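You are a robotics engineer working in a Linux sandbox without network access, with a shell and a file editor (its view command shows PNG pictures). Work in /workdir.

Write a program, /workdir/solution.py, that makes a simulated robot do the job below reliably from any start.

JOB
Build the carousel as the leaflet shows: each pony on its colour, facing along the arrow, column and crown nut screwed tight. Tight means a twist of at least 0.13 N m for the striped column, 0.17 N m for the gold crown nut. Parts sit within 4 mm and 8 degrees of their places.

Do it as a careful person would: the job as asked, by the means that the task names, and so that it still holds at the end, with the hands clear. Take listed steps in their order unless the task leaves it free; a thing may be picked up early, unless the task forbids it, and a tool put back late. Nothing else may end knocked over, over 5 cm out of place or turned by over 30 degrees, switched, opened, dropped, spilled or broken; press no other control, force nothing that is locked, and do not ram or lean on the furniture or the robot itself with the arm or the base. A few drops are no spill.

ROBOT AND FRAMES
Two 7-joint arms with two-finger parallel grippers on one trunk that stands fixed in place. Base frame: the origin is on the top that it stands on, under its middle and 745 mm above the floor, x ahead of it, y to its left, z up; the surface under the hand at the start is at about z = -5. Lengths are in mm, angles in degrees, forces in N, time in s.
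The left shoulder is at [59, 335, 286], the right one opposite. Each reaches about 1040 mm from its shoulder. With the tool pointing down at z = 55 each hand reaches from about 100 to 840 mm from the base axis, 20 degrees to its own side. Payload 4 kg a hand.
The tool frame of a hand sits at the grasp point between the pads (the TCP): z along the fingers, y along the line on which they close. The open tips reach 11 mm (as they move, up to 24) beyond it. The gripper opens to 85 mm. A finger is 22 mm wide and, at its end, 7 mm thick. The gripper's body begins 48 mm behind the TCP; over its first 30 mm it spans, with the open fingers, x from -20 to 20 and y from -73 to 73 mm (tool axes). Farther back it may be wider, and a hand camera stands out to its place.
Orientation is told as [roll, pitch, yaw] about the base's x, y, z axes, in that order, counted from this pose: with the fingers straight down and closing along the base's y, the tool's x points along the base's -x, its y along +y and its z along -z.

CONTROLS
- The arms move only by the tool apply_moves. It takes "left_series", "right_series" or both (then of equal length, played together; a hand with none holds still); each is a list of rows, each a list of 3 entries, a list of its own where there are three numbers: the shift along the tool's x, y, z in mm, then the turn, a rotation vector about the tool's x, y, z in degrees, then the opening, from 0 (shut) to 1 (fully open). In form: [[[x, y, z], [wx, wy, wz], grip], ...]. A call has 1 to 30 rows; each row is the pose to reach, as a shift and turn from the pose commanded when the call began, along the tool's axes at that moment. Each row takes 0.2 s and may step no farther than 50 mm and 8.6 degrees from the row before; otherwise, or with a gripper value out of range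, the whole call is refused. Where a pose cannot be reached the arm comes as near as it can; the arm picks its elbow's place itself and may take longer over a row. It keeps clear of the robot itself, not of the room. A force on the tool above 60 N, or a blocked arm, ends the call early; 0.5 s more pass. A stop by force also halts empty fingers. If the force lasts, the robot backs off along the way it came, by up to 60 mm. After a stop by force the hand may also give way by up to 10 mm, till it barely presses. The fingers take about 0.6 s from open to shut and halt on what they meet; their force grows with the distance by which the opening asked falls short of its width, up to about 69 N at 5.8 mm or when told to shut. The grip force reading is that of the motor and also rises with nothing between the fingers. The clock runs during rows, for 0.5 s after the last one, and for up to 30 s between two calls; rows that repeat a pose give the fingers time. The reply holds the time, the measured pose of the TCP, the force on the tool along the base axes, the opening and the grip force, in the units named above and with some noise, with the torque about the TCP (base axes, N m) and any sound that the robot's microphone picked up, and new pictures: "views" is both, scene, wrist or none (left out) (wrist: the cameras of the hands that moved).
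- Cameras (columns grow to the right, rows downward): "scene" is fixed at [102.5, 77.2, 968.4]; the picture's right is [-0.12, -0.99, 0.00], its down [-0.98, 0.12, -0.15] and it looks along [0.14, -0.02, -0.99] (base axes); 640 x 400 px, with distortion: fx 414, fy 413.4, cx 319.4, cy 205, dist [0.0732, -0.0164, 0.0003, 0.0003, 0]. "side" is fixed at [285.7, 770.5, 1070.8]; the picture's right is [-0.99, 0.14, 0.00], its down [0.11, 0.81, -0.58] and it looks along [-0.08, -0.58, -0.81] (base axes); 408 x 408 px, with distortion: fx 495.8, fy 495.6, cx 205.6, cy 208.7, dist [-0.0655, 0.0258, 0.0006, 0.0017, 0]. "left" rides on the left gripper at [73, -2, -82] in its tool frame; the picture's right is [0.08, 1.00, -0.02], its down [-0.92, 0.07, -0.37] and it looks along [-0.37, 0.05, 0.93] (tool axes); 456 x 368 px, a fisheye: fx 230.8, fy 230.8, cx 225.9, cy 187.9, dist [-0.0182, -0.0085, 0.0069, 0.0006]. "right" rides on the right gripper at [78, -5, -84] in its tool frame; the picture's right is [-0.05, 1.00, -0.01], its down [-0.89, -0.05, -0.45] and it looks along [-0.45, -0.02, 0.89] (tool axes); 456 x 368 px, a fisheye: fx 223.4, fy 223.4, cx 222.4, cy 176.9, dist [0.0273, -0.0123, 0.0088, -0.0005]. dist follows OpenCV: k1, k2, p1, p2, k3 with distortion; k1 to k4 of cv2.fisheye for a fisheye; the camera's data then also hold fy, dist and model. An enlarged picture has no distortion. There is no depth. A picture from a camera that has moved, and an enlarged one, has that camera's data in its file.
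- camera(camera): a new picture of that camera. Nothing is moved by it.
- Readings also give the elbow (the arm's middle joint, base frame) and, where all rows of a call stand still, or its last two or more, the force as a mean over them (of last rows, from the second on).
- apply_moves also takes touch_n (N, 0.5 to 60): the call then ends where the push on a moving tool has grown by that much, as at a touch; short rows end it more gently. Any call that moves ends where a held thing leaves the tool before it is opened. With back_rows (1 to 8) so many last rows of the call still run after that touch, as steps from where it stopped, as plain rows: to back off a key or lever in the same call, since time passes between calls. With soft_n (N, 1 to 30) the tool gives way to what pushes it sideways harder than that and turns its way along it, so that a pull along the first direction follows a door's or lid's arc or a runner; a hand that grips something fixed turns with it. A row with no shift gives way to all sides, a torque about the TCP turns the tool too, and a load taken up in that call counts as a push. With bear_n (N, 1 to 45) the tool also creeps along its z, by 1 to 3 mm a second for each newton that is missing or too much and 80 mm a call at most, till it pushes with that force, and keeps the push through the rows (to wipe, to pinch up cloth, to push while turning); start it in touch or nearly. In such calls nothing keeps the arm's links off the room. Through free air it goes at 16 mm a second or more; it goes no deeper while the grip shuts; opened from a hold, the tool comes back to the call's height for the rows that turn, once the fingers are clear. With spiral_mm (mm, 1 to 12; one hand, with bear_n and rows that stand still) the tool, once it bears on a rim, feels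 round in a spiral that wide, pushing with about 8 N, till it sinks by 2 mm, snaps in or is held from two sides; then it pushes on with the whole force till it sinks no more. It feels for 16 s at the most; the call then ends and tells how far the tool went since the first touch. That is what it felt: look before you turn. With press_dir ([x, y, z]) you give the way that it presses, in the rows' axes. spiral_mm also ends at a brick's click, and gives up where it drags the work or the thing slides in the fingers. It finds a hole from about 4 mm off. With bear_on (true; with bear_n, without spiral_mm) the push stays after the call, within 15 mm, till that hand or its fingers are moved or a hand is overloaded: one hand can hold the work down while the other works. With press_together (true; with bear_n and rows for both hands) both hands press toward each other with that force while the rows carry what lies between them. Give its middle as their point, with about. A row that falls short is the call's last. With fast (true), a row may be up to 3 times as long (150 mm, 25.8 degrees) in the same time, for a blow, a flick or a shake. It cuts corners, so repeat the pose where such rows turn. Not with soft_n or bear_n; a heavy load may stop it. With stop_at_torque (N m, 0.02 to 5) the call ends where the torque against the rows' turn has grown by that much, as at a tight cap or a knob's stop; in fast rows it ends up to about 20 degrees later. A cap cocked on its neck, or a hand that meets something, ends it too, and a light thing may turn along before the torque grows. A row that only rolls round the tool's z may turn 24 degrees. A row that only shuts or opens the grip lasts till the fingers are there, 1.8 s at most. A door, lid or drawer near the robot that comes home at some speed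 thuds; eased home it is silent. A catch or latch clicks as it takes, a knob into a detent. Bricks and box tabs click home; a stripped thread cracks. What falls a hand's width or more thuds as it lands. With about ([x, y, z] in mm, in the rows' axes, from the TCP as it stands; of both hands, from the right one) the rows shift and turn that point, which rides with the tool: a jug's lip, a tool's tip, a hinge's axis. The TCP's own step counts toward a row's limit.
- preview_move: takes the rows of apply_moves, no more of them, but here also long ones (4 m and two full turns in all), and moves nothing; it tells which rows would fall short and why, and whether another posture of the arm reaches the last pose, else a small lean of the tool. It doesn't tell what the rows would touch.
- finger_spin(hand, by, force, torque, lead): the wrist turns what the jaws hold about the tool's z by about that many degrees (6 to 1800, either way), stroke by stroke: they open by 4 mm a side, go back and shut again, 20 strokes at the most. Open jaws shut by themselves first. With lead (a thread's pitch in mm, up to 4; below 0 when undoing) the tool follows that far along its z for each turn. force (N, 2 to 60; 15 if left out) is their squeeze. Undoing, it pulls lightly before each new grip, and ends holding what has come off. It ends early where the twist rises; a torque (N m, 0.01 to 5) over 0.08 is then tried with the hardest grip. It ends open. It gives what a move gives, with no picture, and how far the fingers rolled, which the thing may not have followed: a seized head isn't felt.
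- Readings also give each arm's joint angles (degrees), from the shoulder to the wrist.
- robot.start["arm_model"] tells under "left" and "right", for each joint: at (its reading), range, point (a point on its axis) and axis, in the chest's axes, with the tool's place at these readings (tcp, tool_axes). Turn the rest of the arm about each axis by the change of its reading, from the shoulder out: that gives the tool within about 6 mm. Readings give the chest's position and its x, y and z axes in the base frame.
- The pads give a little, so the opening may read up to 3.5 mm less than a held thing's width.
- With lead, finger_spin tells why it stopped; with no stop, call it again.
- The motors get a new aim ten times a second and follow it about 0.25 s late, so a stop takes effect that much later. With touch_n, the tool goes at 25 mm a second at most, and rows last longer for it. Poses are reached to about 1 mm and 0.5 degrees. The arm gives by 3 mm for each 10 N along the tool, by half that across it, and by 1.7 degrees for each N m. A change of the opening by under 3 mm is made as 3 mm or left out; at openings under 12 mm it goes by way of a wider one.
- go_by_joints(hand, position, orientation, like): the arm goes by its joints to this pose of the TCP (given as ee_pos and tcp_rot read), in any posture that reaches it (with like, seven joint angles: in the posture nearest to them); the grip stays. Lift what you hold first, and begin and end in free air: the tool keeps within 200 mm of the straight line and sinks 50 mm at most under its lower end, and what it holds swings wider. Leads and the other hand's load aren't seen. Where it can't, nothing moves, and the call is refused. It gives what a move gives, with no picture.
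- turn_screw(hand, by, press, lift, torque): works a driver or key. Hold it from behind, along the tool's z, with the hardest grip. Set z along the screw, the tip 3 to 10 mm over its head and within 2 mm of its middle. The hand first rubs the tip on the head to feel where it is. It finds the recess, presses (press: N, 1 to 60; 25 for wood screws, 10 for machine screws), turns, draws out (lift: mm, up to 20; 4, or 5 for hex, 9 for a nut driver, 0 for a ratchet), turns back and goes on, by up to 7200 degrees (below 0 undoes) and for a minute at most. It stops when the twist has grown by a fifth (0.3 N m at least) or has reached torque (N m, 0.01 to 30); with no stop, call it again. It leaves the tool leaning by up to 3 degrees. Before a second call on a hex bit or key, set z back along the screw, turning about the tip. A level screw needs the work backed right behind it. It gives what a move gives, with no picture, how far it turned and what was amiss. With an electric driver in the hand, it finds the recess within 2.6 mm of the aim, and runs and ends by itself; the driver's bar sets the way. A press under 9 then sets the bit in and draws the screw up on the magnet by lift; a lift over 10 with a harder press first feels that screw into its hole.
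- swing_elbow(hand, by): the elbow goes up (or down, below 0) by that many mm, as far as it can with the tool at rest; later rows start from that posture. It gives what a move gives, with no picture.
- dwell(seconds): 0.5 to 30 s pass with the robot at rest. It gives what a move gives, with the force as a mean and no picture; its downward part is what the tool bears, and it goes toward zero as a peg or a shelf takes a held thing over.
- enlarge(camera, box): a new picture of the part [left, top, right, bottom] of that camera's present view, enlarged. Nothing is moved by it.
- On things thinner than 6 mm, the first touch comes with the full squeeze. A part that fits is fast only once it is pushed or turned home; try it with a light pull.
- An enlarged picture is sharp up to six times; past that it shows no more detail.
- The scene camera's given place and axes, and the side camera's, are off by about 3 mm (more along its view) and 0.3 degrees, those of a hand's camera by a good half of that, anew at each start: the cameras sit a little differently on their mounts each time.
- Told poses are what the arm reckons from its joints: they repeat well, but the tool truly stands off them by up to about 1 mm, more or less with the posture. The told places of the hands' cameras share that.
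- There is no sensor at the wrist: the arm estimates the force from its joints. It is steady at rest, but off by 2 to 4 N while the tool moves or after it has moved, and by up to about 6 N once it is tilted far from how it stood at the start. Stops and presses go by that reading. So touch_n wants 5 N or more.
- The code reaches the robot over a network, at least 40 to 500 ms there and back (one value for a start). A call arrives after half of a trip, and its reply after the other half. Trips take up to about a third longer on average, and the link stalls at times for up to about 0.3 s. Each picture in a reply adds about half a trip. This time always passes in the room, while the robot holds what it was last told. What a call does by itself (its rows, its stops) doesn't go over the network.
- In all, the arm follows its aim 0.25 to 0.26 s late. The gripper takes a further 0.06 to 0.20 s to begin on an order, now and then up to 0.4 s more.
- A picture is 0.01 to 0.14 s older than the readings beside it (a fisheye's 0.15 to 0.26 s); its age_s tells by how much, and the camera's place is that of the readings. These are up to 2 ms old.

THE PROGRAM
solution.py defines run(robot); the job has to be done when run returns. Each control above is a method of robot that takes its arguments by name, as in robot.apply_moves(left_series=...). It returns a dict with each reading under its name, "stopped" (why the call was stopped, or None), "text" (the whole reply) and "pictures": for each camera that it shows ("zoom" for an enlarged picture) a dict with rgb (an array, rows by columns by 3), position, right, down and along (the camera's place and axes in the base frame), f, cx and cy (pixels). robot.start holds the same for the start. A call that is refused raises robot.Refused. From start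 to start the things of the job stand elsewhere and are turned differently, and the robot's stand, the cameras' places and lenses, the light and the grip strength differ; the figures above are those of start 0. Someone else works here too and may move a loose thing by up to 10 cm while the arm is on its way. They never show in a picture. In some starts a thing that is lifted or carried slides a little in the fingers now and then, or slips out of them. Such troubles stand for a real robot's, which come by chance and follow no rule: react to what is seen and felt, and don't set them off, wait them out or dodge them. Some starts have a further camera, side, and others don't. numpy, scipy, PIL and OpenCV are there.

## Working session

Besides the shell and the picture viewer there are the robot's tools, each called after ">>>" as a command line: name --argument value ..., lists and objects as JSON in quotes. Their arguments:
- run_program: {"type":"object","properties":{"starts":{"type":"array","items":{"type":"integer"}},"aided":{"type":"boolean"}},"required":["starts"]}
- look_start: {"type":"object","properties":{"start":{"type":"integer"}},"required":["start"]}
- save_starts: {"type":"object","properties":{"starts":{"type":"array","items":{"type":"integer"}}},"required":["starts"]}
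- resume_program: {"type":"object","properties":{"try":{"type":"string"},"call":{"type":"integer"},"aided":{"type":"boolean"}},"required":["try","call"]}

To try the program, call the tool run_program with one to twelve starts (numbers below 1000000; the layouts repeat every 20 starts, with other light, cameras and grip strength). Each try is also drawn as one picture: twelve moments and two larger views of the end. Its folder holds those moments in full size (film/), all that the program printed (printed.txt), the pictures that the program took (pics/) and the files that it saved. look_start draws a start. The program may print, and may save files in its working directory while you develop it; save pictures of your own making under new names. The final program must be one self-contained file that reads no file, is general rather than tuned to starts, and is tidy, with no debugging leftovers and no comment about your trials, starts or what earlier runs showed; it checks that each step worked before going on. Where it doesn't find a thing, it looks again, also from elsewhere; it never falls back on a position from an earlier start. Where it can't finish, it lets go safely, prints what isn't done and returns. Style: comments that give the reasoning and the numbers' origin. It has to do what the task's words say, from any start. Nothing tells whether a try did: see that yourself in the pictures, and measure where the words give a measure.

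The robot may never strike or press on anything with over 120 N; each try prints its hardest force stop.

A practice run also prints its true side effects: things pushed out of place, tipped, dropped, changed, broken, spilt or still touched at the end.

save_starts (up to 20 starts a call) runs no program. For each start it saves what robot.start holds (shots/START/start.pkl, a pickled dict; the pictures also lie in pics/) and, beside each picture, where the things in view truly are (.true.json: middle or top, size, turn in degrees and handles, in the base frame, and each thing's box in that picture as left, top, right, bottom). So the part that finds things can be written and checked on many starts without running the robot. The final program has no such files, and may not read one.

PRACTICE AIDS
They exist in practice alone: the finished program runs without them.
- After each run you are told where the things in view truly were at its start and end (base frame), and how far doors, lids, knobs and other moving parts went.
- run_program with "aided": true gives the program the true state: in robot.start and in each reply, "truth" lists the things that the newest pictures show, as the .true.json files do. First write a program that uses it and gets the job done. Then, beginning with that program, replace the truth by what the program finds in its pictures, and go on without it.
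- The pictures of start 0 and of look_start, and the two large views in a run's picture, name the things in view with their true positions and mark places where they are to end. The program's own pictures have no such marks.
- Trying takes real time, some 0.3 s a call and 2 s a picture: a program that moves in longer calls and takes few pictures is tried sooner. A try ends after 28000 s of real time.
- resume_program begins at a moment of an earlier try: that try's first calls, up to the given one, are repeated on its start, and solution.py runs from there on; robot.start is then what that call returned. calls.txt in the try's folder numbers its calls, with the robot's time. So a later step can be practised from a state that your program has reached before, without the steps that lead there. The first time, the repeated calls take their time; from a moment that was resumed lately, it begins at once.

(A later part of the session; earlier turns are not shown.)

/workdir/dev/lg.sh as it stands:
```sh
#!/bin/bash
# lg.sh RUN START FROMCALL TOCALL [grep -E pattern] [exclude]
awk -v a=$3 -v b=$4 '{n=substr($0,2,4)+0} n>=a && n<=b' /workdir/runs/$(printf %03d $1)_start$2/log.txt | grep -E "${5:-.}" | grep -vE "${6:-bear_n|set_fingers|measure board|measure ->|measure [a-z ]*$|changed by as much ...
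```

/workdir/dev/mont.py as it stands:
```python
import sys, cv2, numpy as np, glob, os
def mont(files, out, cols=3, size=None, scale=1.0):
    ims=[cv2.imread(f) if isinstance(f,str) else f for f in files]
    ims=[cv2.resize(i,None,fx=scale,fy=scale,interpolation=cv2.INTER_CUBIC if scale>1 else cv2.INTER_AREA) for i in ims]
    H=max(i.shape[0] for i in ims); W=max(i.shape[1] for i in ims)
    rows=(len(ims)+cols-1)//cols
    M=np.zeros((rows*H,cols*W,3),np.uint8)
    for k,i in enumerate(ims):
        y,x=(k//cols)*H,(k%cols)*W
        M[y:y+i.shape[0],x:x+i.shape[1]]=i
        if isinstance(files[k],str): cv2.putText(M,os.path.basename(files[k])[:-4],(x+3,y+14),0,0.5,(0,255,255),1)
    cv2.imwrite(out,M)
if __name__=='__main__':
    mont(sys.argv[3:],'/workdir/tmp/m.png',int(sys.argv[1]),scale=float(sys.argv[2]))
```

>>> run_program --starts '[64,65,66,67,68,69,70,71,72,73,78,79]' --aided false

```text
start 64: the program ran to its end; ended at 1057 s after 603 calls; force stops 0; side effects: none; picture: runs/025_start64/film.png
truly, at the start (base frame, mm): pink carousel pony middle [333.0, 144.0, 53.0], turned -98.0 degrees; teal carousel pony middle [252.0, 155.0, 53.0], turned -98.0 degrees; purple carousel pony middle [239.0, 61.0, 53.0], turned -98.0 degrees; yellow carousel pony middle [319.0, 49.0, 53.0], turned -98.0 degrees; striped canopy middle [297.0, -328.0, 26.0], turned 107.0 degrees; blue pennant middle [389.0, 103.0, 5.0], turned -70.0 degrees; striped column middle [162.0, -245.0, 71.0], turned 86.0 degrees; gold crown nut middle [124.0, -208.0, 8.0], turned 172.0 degrees; carousel leaflet middle [548.0, -125.0, 128.0], turned -95.0 degrees; toy giraffe middle [600.0, 242.0, 55.0], turned 117.0 degrees; pink t-shirt middle [252.0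, -581.0, 28.0], its own corners (two of the hem, then the upper outer ends) [[245.0, -660.0, -3.0], [247.0, -587.0, -3.0], [356.0, -546.0, -3.0], [168.0, -625.0, -3.0]], the middle of its top edge [285.0, -501.0, 1.0], 20% lying open; green work board middle [288.0, -106.0, 6.0], turned -98.0 degrees; carousel platform middle [269.0, -104.0, 20.0], turned -98.0 degrees
truly, at the end (base frame, mm): pink carousel pony middle [228.0, -73.0, 59.0], turned -132.0 degrees; teal carousel pony middle [235.0, -145.0, 59.0], turned -42.0 degrees; purple carousel pony middle [306.0, -138.0, 59.0], turned 48.0 degrees; yellow carousel pony middle [299.0, -67.0, 59.0], turned 138.0 degrees; striped canopy middle [267.0, -105.0, 130.0], turned 108.0 degrees; blue pennant middle [259.0, -114.0, 201.0], turned -131.0 degrees; striped column middle [267.0, -105.0, 95.0], turned -132.0 degrees; gold crown nut middle [267.0, -105.0, 171.0], turned -132.0 degrees; jacket middle [-41.0, 730.0, 318.0], turned -3.0 degrees; carousel platform middle [267.0, -105.0, 20.0], turned -132.0 degrees; green work board middle [288.0, -106.0, 6.0], turned -98.0 degrees; carousel leaflet middle [548.0, -125.0, 128.0], turned -95.0 degrees; soap dispenser middle [373.0, 341.0, 78.0], turned -43.0 degrees
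[ 603 1057.3] built 8 tries 18 cpu 55 pics 81

start 65: the program ran to its end; ended at 1307 s after 814 calls; force stops 0; side effects: none; picture: runs/025_start65/film.png
truly, at the start (base frame, mm): pink carousel pony middle [234.0, 187.0, 48.0], turned -87.0 degrees; teal carousel pony middle [238.0, 91.0, 48.0], turned -87.0 degrees; purple carousel pony middle [320.0, 95.0, 49.0], turned -87.0 degrees; yellow carousel pony middle [315.0, 191.0, 49.0], turned -87.0 degrees; striped canopy middle [363.0, -249.0, 22.0], turned 123.0 degrees; blue pennant middle [453.0, 63.0, -1.0], turned -150.0 degrees; striped column middle [237.0, -231.0, 65.0], turned 101.0 degrees; gold crown nut middle [120.0, -122.0, 6.0], turned 60.0 degrees; carousel leaflet middle [581.0, 26.0, 125.0], turned -87.0 degrees; book middle [606.0, -494.0, 95.0], turned -172.0 degrees; succulent middle [571.0, 361.0, 45.0], turned -9.0 degrees; green work board middle [317.0, -65.0, 2.0], turned -87.0 degrees; carousel platform middle [298.0, -66.0, 16.0], turned -87.0 degrees; pink t-shirt middle [369.0, -538.0, 24.0], its own corners (two of the hem, then the upper outer ends) [[377.0, -617.0, -6.0], [365.0, -545.0, -6.0], [465.0, -484.0, -7.0], [294.0, -596.0, -7.0]], the middle of its top edge [387.0, -453.0, -3.0], 20% lying open
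truly, at the end (base frame, mm): pink carousel pony middle [250.0, -51.0, 54.0], turned -108.0 degrees; teal carousel pony middle [285.0, -114.0, 54.0], turned -18.0 degrees; purple carousel pony middle [348.0, -79.0, 54.0], turned 72.0 degrees; yellow carousel pony middle [313.0, -16.0, 54.0], turned 162.0 degrees; striped canopy middle [299.0, -65.0, 123.0], turned 131.0 degrees; blue pennant middle [295.0, -76.0, 192.0], turned -110.0 degrees; striped column middle [299.0, -65.0, 89.0], turned -7.0 degrees; gold crown nut middle [299.0, -65.0, 163.0], turned -33.0 degrees; carousel platform middle [299.0, -65.0, 16.0], turned -108.0 degrees; green work board middle [317.0, -65.0, 2.0], turned -87.0 degrees; water jug middle [321.0, 427.0, 57.0], turned 147.0 degrees; jacket middle [-160.0, 697.0, 314.0], turned 7.0 degrees; carousel leaflet middle [589.0, 26.0, 125.0], turned -87.0 degrees
[ 698 1092.2] !! the fingers missed the pennant
[ 719 1129.3] !! no hand gets at the pennant
[ 814 1306.7] built 8 tries 21 cpu 89 pics 99

start 66: the program ran to its end; ended at 1190 s after 763 calls; force stops 0; side effects: none; picture: runs/025_start66/film.png
truly, at the start (base frame, mm): pink carousel pony middle [285.0, 232.0, 50.0], turned -100.0 degrees; teal carousel pony middle [351.0, 119.0, 50.0], turned -100.0 degrees; purple carousel pony middle [269.0, 135.0, 50.0], turned -100.0 degrees; yellow carousel pony middle [367.0, 216.0, 50.0], turned -100.0 degrees; striped canopy middle [313.0, -280.0, 23.0], turned -105.0 degrees; blue pennant middle [472.0, 140.0, 3.0], turned 149.0 degrees; striped column middle [218.0, -149.0, 67.0], turned -18.0 degrees; gold crown nut middle [144.0, -267.0, 13.0], turned -151.0 degrees; carousel leaflet middle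 [589.0, -44.0, 126.0], turned -101.0 degrees; green work board middle [314.0, -39.0, 4.0], turned -100.0 degrees; carousel platform middle [294.0, -36.0, 17.0], turned -100.0 degrees
truly, at the end (base frame, mm): pink carousel pony middle [257.0, 4.0, 56.0], turned -138.0 degrees; teal carousel pony middle [257.0, -70.0, 56.0], turned -48.0 degrees; purple carousel pony middle [331.0, -71.0, 56.0], turned 42.0 degrees; yellow carousel pony middle [331.0, 3.0, 56.0], turned 132.0 degrees; striped canopy middle [294.0, -34.0, 125.0], turned -138.0 degrees; blue pennant middle [285.0, -42.0, 194.0], turned -139.0 degrees; striped column middle [294.0, -33.0, 91.0], turned 172.0 degrees; gold crown nut middle [294.0, -33.0, 165.0], turned -131.0 degrees; carousel platform middle [294.0, -33.0, 17.0], turned -138.0 degrees; green work board middle [314.0, -39.0, 4.0], turned -100.0 degrees; pink t-shirt middle [263.0, -512.0, 26.0], its own corners (two of the hem, then the upper outer ends) [[254.0, -591.0, -5.0], [258.0, -518.0, -5.0], [369.0, -480.0, -5.0], [178.0, -553.0, -5.0]], the middle of its top edge [300.0, -433.0, -1.0], 20% lying open; carousel leaflet middle [589.0, -44.0, 126.0], turned -101.0 degrees
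[ 763 1189.8] built 8 tries 18 cpu 81 pics 81

start 67: the program ran to its end; ended at 1499 s after 998 calls; force stops 0; side effects: none; picture: runs/025_start67/film.png
truly, at the start (base frame, mm): pink carousel pony middle [182.0, 184.0, 52.0], turned -76.0 degrees; teal carousel pony middle [264.0, 204.0, 52.0], turned -76.0 degrees; purple carousel pony middle [206.0, 88.0, 52.0], turned -76.0 degrees; yellow carousel pony middle [287.0, 109.0, 52.0], turned -76.0 degrees; striped canopy middle [397.0, -248.0, 26.0], turned -45.0 degrees; blue pennant middle [210.0, 251.0, 5.0], turned 116.0 degrees; striped column middle [271.0, -217.0, 69.0], turned 144.0 degrees; gold crown nut middle [144.0, -111.0, 11.0], turned -103.0 degrees; carousel leaflet middle [577.0, -9.0, 130.0], turned -75.0 degrees; green work board middle [317.0, -53.0, 7.0], turned -76.0 degrees; carousel platform middle [298.0, -58.0, 20.0], turned -76.0 degrees; pink t-shirt middle [461.0, -507.0, 29.0], its own corners (two of the hem, then the upper outer ends) [[484.0, -582.0, -1.0], [458.0, -514.0, -1.0], [544.0, -435.0, -2.0], [399.0, -578.0, -2.0]], the middle of its top edge [462.0, -420.0, 2.0], 20% lying open; succulent middle [236.0, -514.0, 50.0], turned -140.0 degrees
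truly, at the end (base frame, mm): pink carousel pony middle [262.0, -25.0, 58.0], turned -136.0 degrees; teal carousel pony middle [264.0, -99.0, 58.0], turned -46.0 degrees; purple carousel pony middle [338.0, -97.0, 58.0], turned 44.0 degrees; yellow carousel pony middle [336.0, -23.0, 58.0], turned 134.0 degrees; striped canopy middle [299.0, -61.0, 126.0], turned -76.0 degrees; blue pennant middle [290.0, -70.0, 193.0], turned -136.0 degrees; striped column middle [300.0, -61.0, 92.0], turned 157.0 degrees; gold crown nut middle [300.0, -61.0, 165.0], turned -39.0 degrees; carousel platform middle [300.0, -61.0, 20.0], turned -136.0 degrees; green work board middle [317.0, -53.0, 7.0], turned -76.0 degrees; succulent middle [236.0, -514.0, 50.0], turned -140.0 degrees; carousel leaflet middle [577.0, -9.0, 130.0], turned -75.0 degrees; pink t-shirt middle [461.0, -507.0, 29.0], its own corners (two of the hem, then the upper outer ends) [[484.0, -582.0, -1.0], [458.0, -514.0, -1.0], [544.0, -435.0, -2.0], [399.0, -578.0, -2.0]], the middle of its top edge [462.0, -420.0, 2.0], 20% lying open
[ 639 1011.7] !! stopped in row 4 (right hand): the force on the tool changed by as much as was asked; the commanded pose now lies on the row's line, as far along as the tool got
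[ 927 1384.9] !! nothing bears the pennant
[ 994 1498.5] built 8 tries 20 cpu 82 pics 98

start 68: the program ran to its end; ended at 1221 s after 711 calls; force stops 0; side effects: none; picture: runs/025_start68/film.png
truly, at the start (base frame, mm): pink carousel pony middle [194.0, 240.0, 51.0], turned -76.0 degrees; teal carousel pony middle [273.0, 259.0, 52.0], turned -76.0 degrees; purple carousel pony middle [298.0, 166.0, 51.0], turned -76.0 degrees; yellow carousel pony middle [218.0, 147.0, 51.0], turned -76.0 degrees; striped canopy middle [411.0, -165.0, 24.0], turned -127.0 degrees; blue pennant middle [350.0, 180.0, 3.0], turned -30.0 degrees; striped column middle [279.0, -133.0, 69.0], turned 18.0 degrees; gold crown nut middle [314.0, -289.0, 14.0], turned -163.0 degrees; carousel leaflet middle [589.0, 66.0, 127.0], turned -74.0 degrees; carousel platform middle [309.0, 4.0, 18.0], turned -76.0 degrees; green work board middle [328.0, 9.0, 4.0], turned -76.0 degrees; pink t-shirt middle [474.0, -444.0, 26.0], its own corners (two of the hem, then the upper outer ends) [[498.0, -519.0, -4.0], [472.0, -451.0, -4.0], [557.0, -372.0, -5.0], [413.0, -516.0, -5.0]], the middle of its top edge [475.0, -357.0, -1.0], 20% lying open; skittle middle [325.0, 505.0, 73.0], turned 30.0 degrees
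truly, at the end (base frame, mm): pink carousel pony middle [258.0, 4.0, 57.0], turned -90.0 degrees; teal carousel pony middle [312.0, -44.0, 57.0], turned 0.0 degrees; purple carousel pony middle [360.0, 9.0, 57.0], turned 90.0 degrees; yellow carousel pony middle [307.0, 58.0, 57.0], turned -180.0 degrees; striped canopy middle [310.0, 6.0, 128.0], turned -150.0 degrees; blue pennant middle [309.0, -6.0, 198.0], turned -89.0 degrees; striped column middle [309.0, 7.0, 93.0], turned -129.0 degrees; gold crown nut middle [309.0, 7.0, 168.0], turned 61.0 degrees; carousel platform middle [309.0, 7.0, 18.0], turned -90.0 degrees; green work board middle [328.0, 10.0, 4.0], turned -76.0 degrees; water jug middle [260.0, -544.0, 59.0], turned -72.0 degrees; carousel leaflet middle [589.0, 66.0, 127.0], turned -74.0 degrees
[ 710 1221.0] built 8 tries 17 cpu 65 pics 79

start 69: the program ran to its end; ended at 1160 s after 707 calls; force stops 0; side effects: none; picture: runs/025_start69/film.png
truly, at the start (base frame, mm): pink carousel pony middle [189.0, 303.0, 47.0], turned -78.0 degrees; teal carousel pony middle [208.0, 210.0, 47.0], turned -78.0 degrees; purple carousel pony middle [287.0, 226.0, 47.0], turned -78.0 degrees; yellow carousel pony middle [268.0, 319.0, 47.0], turned -78.0 degrees; striped canopy middle [392.0, -145.0, 21.0], turned 77.0 degrees; blue pennant middle [379.0, 211.0, 1.0], turned -52.0 degrees; striped column middle [259.0, -86.0, 63.0], turned 8.0 degrees; gold crown nut middle [201.0, -15.0, 11.0], turned -30.0 degrees; carousel leaflet middle [588.0, 47.0, 125.0], turned -79.0 degrees; skittle middle [602.0, -319.0, 71.0], turned 38.0 degrees; carousel platform middle [291.0, 66.0, 15.0], turned -78.0 degrees; green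 work board middle [309.0, 70.0, 2.0], turned -78.0 degrees; pink t-shirt middle [434.0, -389.0, 24.0], its own corners (two of the hem, then the upper outer ends) [[455.0, -466.0, -6.0], [432.0, -397.0, -7.0], [521.0, -322.0, -7.0], [370.0, -459.0, -7.0]], the middle of its top edge [439.0, -303.0, -3.0], 20% lying open
truly, at the end (base frame, mm): pink carousel pony middle [270.0, 114.0, 53.0], turned -162.0 degrees; teal carousel pony middle [240.0, 50.0, 53.0], turned -72.0 degrees; purple carousel pony middle [304.0, 20.0, 53.0], turned 18.0 degrees; yellow carousel pony middle [334.0, 84.0, 53.0], turned 108.0 degrees; striped canopy middle [287.0, 67.0, 120.0], turned 17.0 degrees; blue pennant middle [275.0, 71.0, 187.0], turned 159.0 degrees; striped column middle [287.0, 67.0, 86.0], turned -154.0 degrees; gold crown nut middle [287.0, 67.0, 159.0], turned 162.0 degrees; carousel platform middle [287.0, 67.0, 15.0], turned -162.0 degrees; green work board middle [309.0, 69.0, 2.0], turned -78.0 degrees; carousel leaflet middle [588.0, 47.0, 125.0], turned -79.0 degrees
[ 388  633.1] !! the yellow pony slipped out of the fingers
[ 707 1159.9] !! the left hand fell short
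[ 707 1159.9] !! the pennant could not be fitted; not done: pennant
[ 707 1159.9] built 7 tries 17 cpu 93 pics 81

start 70: the program ran to its end; ended at 1311 s after 777 calls; force stops 0; side effects: none; picture: runs/025_start70/film.png
truly, at the start (base frame, mm): pink carousel pony middle [204.0, 343.0, 53.0], turned -78.0 degrees; teal carousel pony middle [224.0, 247.0, 53.0], turned -78.0 degrees; purple carousel pony middle [307.0, 263.0, 53.0], turned -78.0 degrees; yellow carousel pony middle [285.0, 360.0, 53.0], turned -78.0 degrees; striped canopy middle [426.0, -98.0, 26.0], turned -77.0 degrees; blue pennant middle [279.0, 421.0, 4.0], turned 135.0 degrees; striped column middle [286.0, -85.0, 70.0], turned 115.0 degrees; gold crown nut middle [243.0, -96.0, 17.0], turned -173.0 degrees; succulent middle [462.0, 602.0, 50.0], turned -62.0 degrees; carousel platform middle [312.0, 97.0, 20.0], turned -78.0 degrees; green work board middle [332.0, 101.0, 7.0], turned -78.0 degrees; carousel leaflet middle [587.0, 176.0, 130.0], turned -76.0 degrees; pink t-shirt middle [460.0, -357.0, 29.0], its own corners (two of the hem, then the upper outer ends) [[481.0, -434.0, -1.0], [458.0, -365.0, -2.0], [546.0, -289.0, -2.0], [396.0, -427.0, -2.0]], the middle of its top edge [465.0, -271.0, 2.0], 20% lying open
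truly, at the end (base frame, mm): pink carousel pony middle [264.0, 103.0, 59.0], turned -99.0 degrees; teal carousel pony middle [310.0, 44.0, 59.0], turned -9.0 degrees; purple carousel pony middle [369.0, 90.0, 59.0], turned 81.0 degrees; yellow carousel pony middle [323.0, 149.0, 59.0], turned 171.0 degrees; striped canopy middle [316.0, 96.0, 127.0], turned -100.0 degrees; blue pennant middle [315.0, 84.0, 196.0], turned -99.0 degrees; striped column middle [316.0, 97.0, 93.0], turned 15.0 degrees; gold crown nut middle [316.0, 97.0, 167.0], turned -30.0 degrees; carousel platform middle [317.0, 97.0, 20.0], turned -99.0 degrees; green work board middle [332.0, 101.0, 7.0], turned -78.0 degrees; carousel leaflet middle [587.0, 176.0, 130.0], turned -76.0 degrees
[ 777 1311.0] built 8 tries 17 cpu 84 pics 82

start 71: the program ran to its end; ended at 1163 s after 666 calls; force stops 0; side effects: none; picture: runs/025_start71/film.png
truly, at the start (base frame, mm): pink carousel pony middle [180.0, 329.0, 46.0], turned -82.0 degrees; teal carousel pony middle [193.0, 237.0, 46.0], turned -82.0 degrees; purple carousel pony middle [271.0, 248.0, 46.0], turned -82.0 degrees; yellow carousel pony middle [259.0, 340.0, 46.0], turned -82.0 degrees; striped canopy middle [386.0, -99.0, 20.0], turned -128.0 degrees; blue pennant middle [276.0, 419.0, -4.0], turned 23.0 degrees; striped column middle [223.0, -56.0, 62.0], turned 49.0 degrees; gold crown nut middle [313.0, -198.0, 10.0], turned -97.0 degrees; carousel leaflet middle [554.0, 86.0, 125.0], turned -80.0 degrees; skittle middle [496.0, 404.0, 71.0], turned 165.0 degrees; carousel platform middle [264.0, 90.0, 14.0], turned -82.0 degrees; green work board middle [283.0, 93.0, 1.0], turned -82.0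 degrees; pink t-shirt middle [377.0, -373.0, 24.0], its own corners (two of the hem, then the upper outer ends) [[393.0, -451.0, -7.0], [374.0, -381.0, -7.0], [468.0, -311.0, -7.0], [308.0, -438.0, -7.0]], the middle of its top edge [388.0, -288.0, -3.0], 20% lying open; toy giraffe middle [644.0, -287.0, 51.0], turned -57.0 degrees
truly, at the end (base frame, mm): pink carousel pony middle [231.0, 124.0, 51.0], turned -139.0 degrees; teal carousel pony middle [229.0, 55.0, 51.0], turned -49.0 degrees; purple carousel pony middle [299.0, 52.0, 51.0], turned 41.0 degrees; yellow carousel pony middle [301.0, 122.0, 51.0], turned 131.0 degrees; striped canopy middle [265.0, 88.0, 117.0], turned -140.0 degrees; blue pennant middle [267.0, 76.0, 182.0], turned -80.0 degrees; striped column middle [265.0, 88.0, 84.0], turned -50.0 degrees; gold crown nut middle [265.0, 88.0, 155.0], turned -87.0 degrees; carousel platform middle [265.0, 88.0, 14.0], turned -139.0 degrees; green work board middle [283.0, 93.0, 1.0], turned -82.0 degrees; carousel leaflet middle [554.0, 86.0, 125.0], turned -80.0 degrees; pink t-shirt middle [377.0, -373.0, 24.0], its own corners (two of the hem, then the upper outer ends) [[393.0, -451.0, -7.0], [374.0, -381.0, -7.0], [468.0, -311.0, -7.0], [308.0, -438.0, -7.0]], the middle of its top edge [388.0, -288.0, -3.0], 20% lying open
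[ 666 1162.8] built 8 tries 17 cpu 60 pics 77

start 72: the program ran to its end; ended at 1034 s after 641 calls; force stops 0; side effects: none; picture: runs/025_start72/film.png
truly, at the start (base frame, mm): pink carousel pony middle [343.0, 90.0, 52.0], turned -93.0 degrees; teal carousel pony middle [258.0, 94.0, 52.0], turned -93.0 degrees; purple carousel pony middle [263.0, 193.0, 52.0], turned -93.0 degrees; yellow carousel pony middle [348.0, 189.0, 52.0], turned -93.0 degrees; striped canopy middle [365.0, -277.0, 25.0], turned -94.0 degrees; blue pennant middle [480.0, 205.0, 1.0], turned 41.0 degrees; striped column middle [257.0, -208.0, 69.0], turned 145.0 degrees; gold crown nut middle [73.0, -195.0, 9.0], turned 26.0 degrees; book middle [564.0, -565.0, 98.0], turned 105.0 degrees; carousel leaflet middle [585.0, -163.0, 128.0], turned -92.0 degrees; carousel platform middle [305.0, -74.0, 19.0], turned -93.0 degrees; pink t-shirt middle [333.0, -551.0, 27.0], its own corners (two of the hem, then the upper outer ends) [[334.0, -630.0, -3.0], [328.0, -557.0, -4.0], [433.0, -506.0, -4.0], [253.0, -602.0, -4.0]], the middle of its top edge [359.0, -468.0, 0.0], 20% lying open; green work board middle [325.0, -75.0, 5.0], turned -93.0 degrees
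truly, at the end (base frame, mm): pink carousel pony middle [254.0, -58.0, 57.0], turned -110.0 degrees; teal carousel pony middle [289.0, -124.0, 57.0], turned -20.0 degrees; purple carousel pony middle [355.0, -89.0, 58.0], turned 70.0 degrees; yellow carousel pony middle [321.0, -23.0, 58.0], turned 160.0 degrees; striped canopy middle [305.0, -74.0, 127.0], turned -110.0 degrees; blue pennant middle [300.0, -86.0, 196.0], turned -109.0 degrees; striped column middle [305.0, -73.0, 92.0], turned -37.0 degrees; gold crown nut middle [305.0, -73.0, 167.0], turned 59.0 degrees; carousel platform middle [305.0, -73.0, 19.0], turned -110.0 degrees; green work board middle [325.0, -75.0, 5.0], turned -93.0 degrees; pink t-shirt middle [333.0, -551.0, 27.0], its own corners (two of the hem, then the upper outer ends) [[334.0, -630.0, -3.0], [328.0, -557.0, -4.0], [433.0, -506.0, -4.0], [253.0, -602.0, -4.0]], the middle of its top edge [359.0, -468.0, 0.0], 20% lying open; carousel leaflet middle [585.0, -163.0, 128.0], turned -92.0 degrees
[ 641 1033.5] built 8 tries 18 cpu 66 pics 85

start 73: the program ran to its end; ended at 1387 s after 799 calls; force stops 0; side effects: none; picture: runs/025_start73/film.png
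truly, at the start (base frame, mm): pink carousel pony middle [178.0, 190.0, 56.0], turned -60.0 degrees; teal carousel pony middle [105.0, 148.0, 56.0], turned -60.0 degrees; purple carousel pony middle [228.0, 105.0, 56.0], turned -60.0 degrees; yellow carousel pony middle [155.0, 62.0, 56.0], turned -60.0 degrees; striped canopy middle [445.0, -217.0, 29.0], turned -62.0 degrees; blue pennant middle [272.0, 228.0, 8.0], turned -71.0 degrees; striped column middle [323.0, -207.0, 73.0], turned -162.0 degrees; gold crown nut middle [423.0, -347.0, 18.0], turned 174.0 degrees; carousel leaflet middle [543.0, 78.0, 131.0], turned -58.0 degrees; green work board middle [303.0, -43.0, 9.0], turned -60.0 degrees; carousel platform middle [286.0, -53.0, 23.0], turned -60.0 degrees; pink t-shirt middle [570.0, -437.0, 31.0], its own corners (two of the hem, then the upper outer ends) [[614.0, -503.0, 0.0], [570.0, -446.0, 0.0], [630.0, -345.0, 0.0], [531.0, -524.0, 0.0]], the middle of its top edge [547.0, -354.0, 4.0], 20% lying open
truly, at the end (base frame, mm): pink carousel pony middle [231.0, -57.0, 62.0], turned -89.0 degrees; teal carousel pony middle [288.0, -107.0, 62.0], turned 1.0 degrees; purple carousel pony middle [337.0, -51.0, 62.0], turned 91.0 degrees; yellow carousel pony middle [281.0, -2.0, 62.0], turned -179.0 degrees; striped canopy middle [284.0, -54.0, 132.0], turned -96.0 degrees; blue pennant middle [283.0, -67.0, 202.0], turned -95.0 degrees; striped column middle [284.0, -54.0, 97.0], turned -57.0 degrees; gold crown nut middle [284.0, -54.0, 173.0], turned -150.0 degrees; carousel platform middle [284.0, -54.0, 23.0], turned -89.0 degrees; green work board middle [304.0, -42.0, 9.0], turned -60.0 degrees; soap dispenser middle [212.0, 470.0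, 81.0], turned 158.0 degrees; carousel leaflet middle [543.0, 78.0, 131.0], turned -58.0 degrees
[ 799 1386.0] built 8 tries 17 cpu 120 pics 84

start 78: the program ran to its end; ended at 3915 s after 1593 calls; force stops 0; side effects: none; picture: runs/025_start78/film.png
truly, at the start (base frame, mm): pink carousel pony middle [196.0, 135.0, 48.0], turned -89.0 degrees; teal carousel pony middle [194.0, 232.0, 48.0], turned -89.0 degrees; purple carousel pony middle [277.0, 234.0, 48.0], turned -89.0 degrees; yellow carousel pony middle [279.0, 136.0, 48.0], turned -89.0 degrees; striped canopy middle [323.0, -205.0, 21.0], turned 48.0 degrees; blue pennant middle [252.0, 220.0, 0.0], turned -25.0 degrees; striped column middle [193.0, -175.0, 65.0], turned -52.0 degrees; gold crown nut middle [39.0, -113.0, 4.0], turned 71.0 degrees; carousel leaflet middle [538.0, 33.0, 124.0], turned -90.0 degrees; toilet roll middle [538.0, 426.0, 40.0], turned 147.0 degrees; pink t-shirt middle [314.0, -500.0, 23.0], its own corners (two of the hem, then the upper outer ends) [[321.0, -579.0, -8.0], [310.0, -508.0, -8.0], [411.0, -449.0, -8.0], [239.0, -557.0, -8.0]], the middle of its top edge [335.0, -416.0, -4.0], 20% lying open; carousel platform middle [253.0, -27.0, 15.0], turned -89.0 degrees; green work board middle [273.0, -26.0, 1.0], turned -89.0 degrees; skittle middle [235.0, 435.0, 70.0], turned -32.0 degrees
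truly, at the end (base frame, mm): pink carousel pony middle [203.0, -20.0, 53.0], turned -97.0 degrees; teal carousel pony middle [250.0, -77.0, 54.0], turned -7.0 degrees; purple carousel pony middle [306.0, -29.0, 54.0], turned 83.0 degrees; yellow carousel pony middle [259.0, 27.0, 54.0], turned 173.0 degrees; striped canopy middle [323.0, -206.0, 21.0], turned 48.0 degrees; blue pennant middle [253.0, 219.0, 0.0], turned -25.0 degrees; striped column middle [255.0, -25.0, 89.0], turned 89.0 degrees; gold crown nut middle [359.0, 90.0, 14.0], turned -79.0 degrees; carousel platform middle [255.0, -25.0, 15.0], turned -97.0 degrees; green work board middle [273.0, -27.0, 1.0], turned -89.0 degrees; skittle middle [235.0, 435.0, 70.0], turned -32.0 degrees; pink t-shirt middle [314.0, -500.0, 23.0], its own corners (two of the hem, then the upper outer ends) [[321.0, -579.0, -8.0], [310.0, -508.0, -8.0], [411.0, -449.0, -8.0], [239.0, -557.0, -8.0]], the middle of its top edge [335.0, -416.0, -4.0], 20% lying open; carousel leaflet middle [538.0, 33.0, 124.0], turned -90.0 degrees
[ 353  805.8] !! the pink pony slipped out of the fingers
[ 501 1147.8] !! the canopy is not to be found
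[1593 3914.9] !! the canopy could not be fitted; not done: canopy, nut, pennant
[1593 3914.9] built 5 tries 25 cpu 1019 pics 458

start 79: the program ran to its end; ended at 1312 s after 815 calls; force stops 0; side effects: none; picture: runs/025_start79/film.png
truly, at the start (base frame, mm): pink carousel pony middle [133.0, 186.0, 52.0], turned -81.0 degrees; teal carousel pony middle [148.0, 92.0, 52.0], turned -81.0 degrees; purple carousel pony middle [228.0, 104.0, 52.0], turned -81.0 degrees; yellow carousel pony middle [213.0, 198.0, 52.0], turned -81.0 degrees; striped canopy middle [299.0, -248.0, 26.0], turned 84.0 degrees; blue pennant middle [338.0, 244.0, 4.0], turned 85.0 degrees; striped column middle [186.0, -207.0, 68.0], turned -145.0 degrees; gold crown nut middle [98.0, -100.0, 12.0], turned -128.0 degrees; carousel leaflet middle [509.0, 8.0, 131.0], turned -82.0 degrees; pink t-shirt middle [348.0, -518.0, 30.0], its own corners (two of the hem, then the upper outer ends) [[365.0, -595.0, 0.0], [345.0, -525.0, 0.0], [438.0, -453.0, 0.0], [281.0, -584.0, 0.0]], the middle of its top edge [357.0, -431.0, 4.0], 20% lying open; carousel platform middle [224.0, -56.0, 21.0], turned -81.0 degrees; green work board middle [243.0, -53.0, 8.0], turned -81.0 degrees
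truly, at the end (base frame, mm): pink carousel pony middle [174.0, -45.0, 58.0], turned -105.0 degrees; teal carousel pony middle [212.0, -105.0, 58.0], turned -15.0 degrees; purple carousel pony middle [272.0, -67.0, 58.0], turned 75.0 degrees; yellow carousel pony middle [234.0, -7.0, 58.0], turned 165.0 degrees; striped canopy middle [223.0, -56.0, 123.0], turned 74.0 degrees; blue pennant middle [220.0, -68.0, 189.0], turned -105.0 degrees; striped column middle [223.0, -56.0, 91.0], turned 58.0 degrees; gold crown nut middle [223.0, -56.0, 161.0], turned 64.0 degrees; carousel platform middle [223.0, -56.0, 21.0], turned -105.0 degrees; green work board middle [242.0, -53.0, 8.0], turned -81.0 degrees; humidifier tank middle [297.0, 442.0, 59.0], turned -19.0 degrees; carousel leaflet middle [509.0, 8.0, 131.0], turned -82.0 degrees
[ 814 1311.6] built 8 tries 18 cpu 83 pics 83
```

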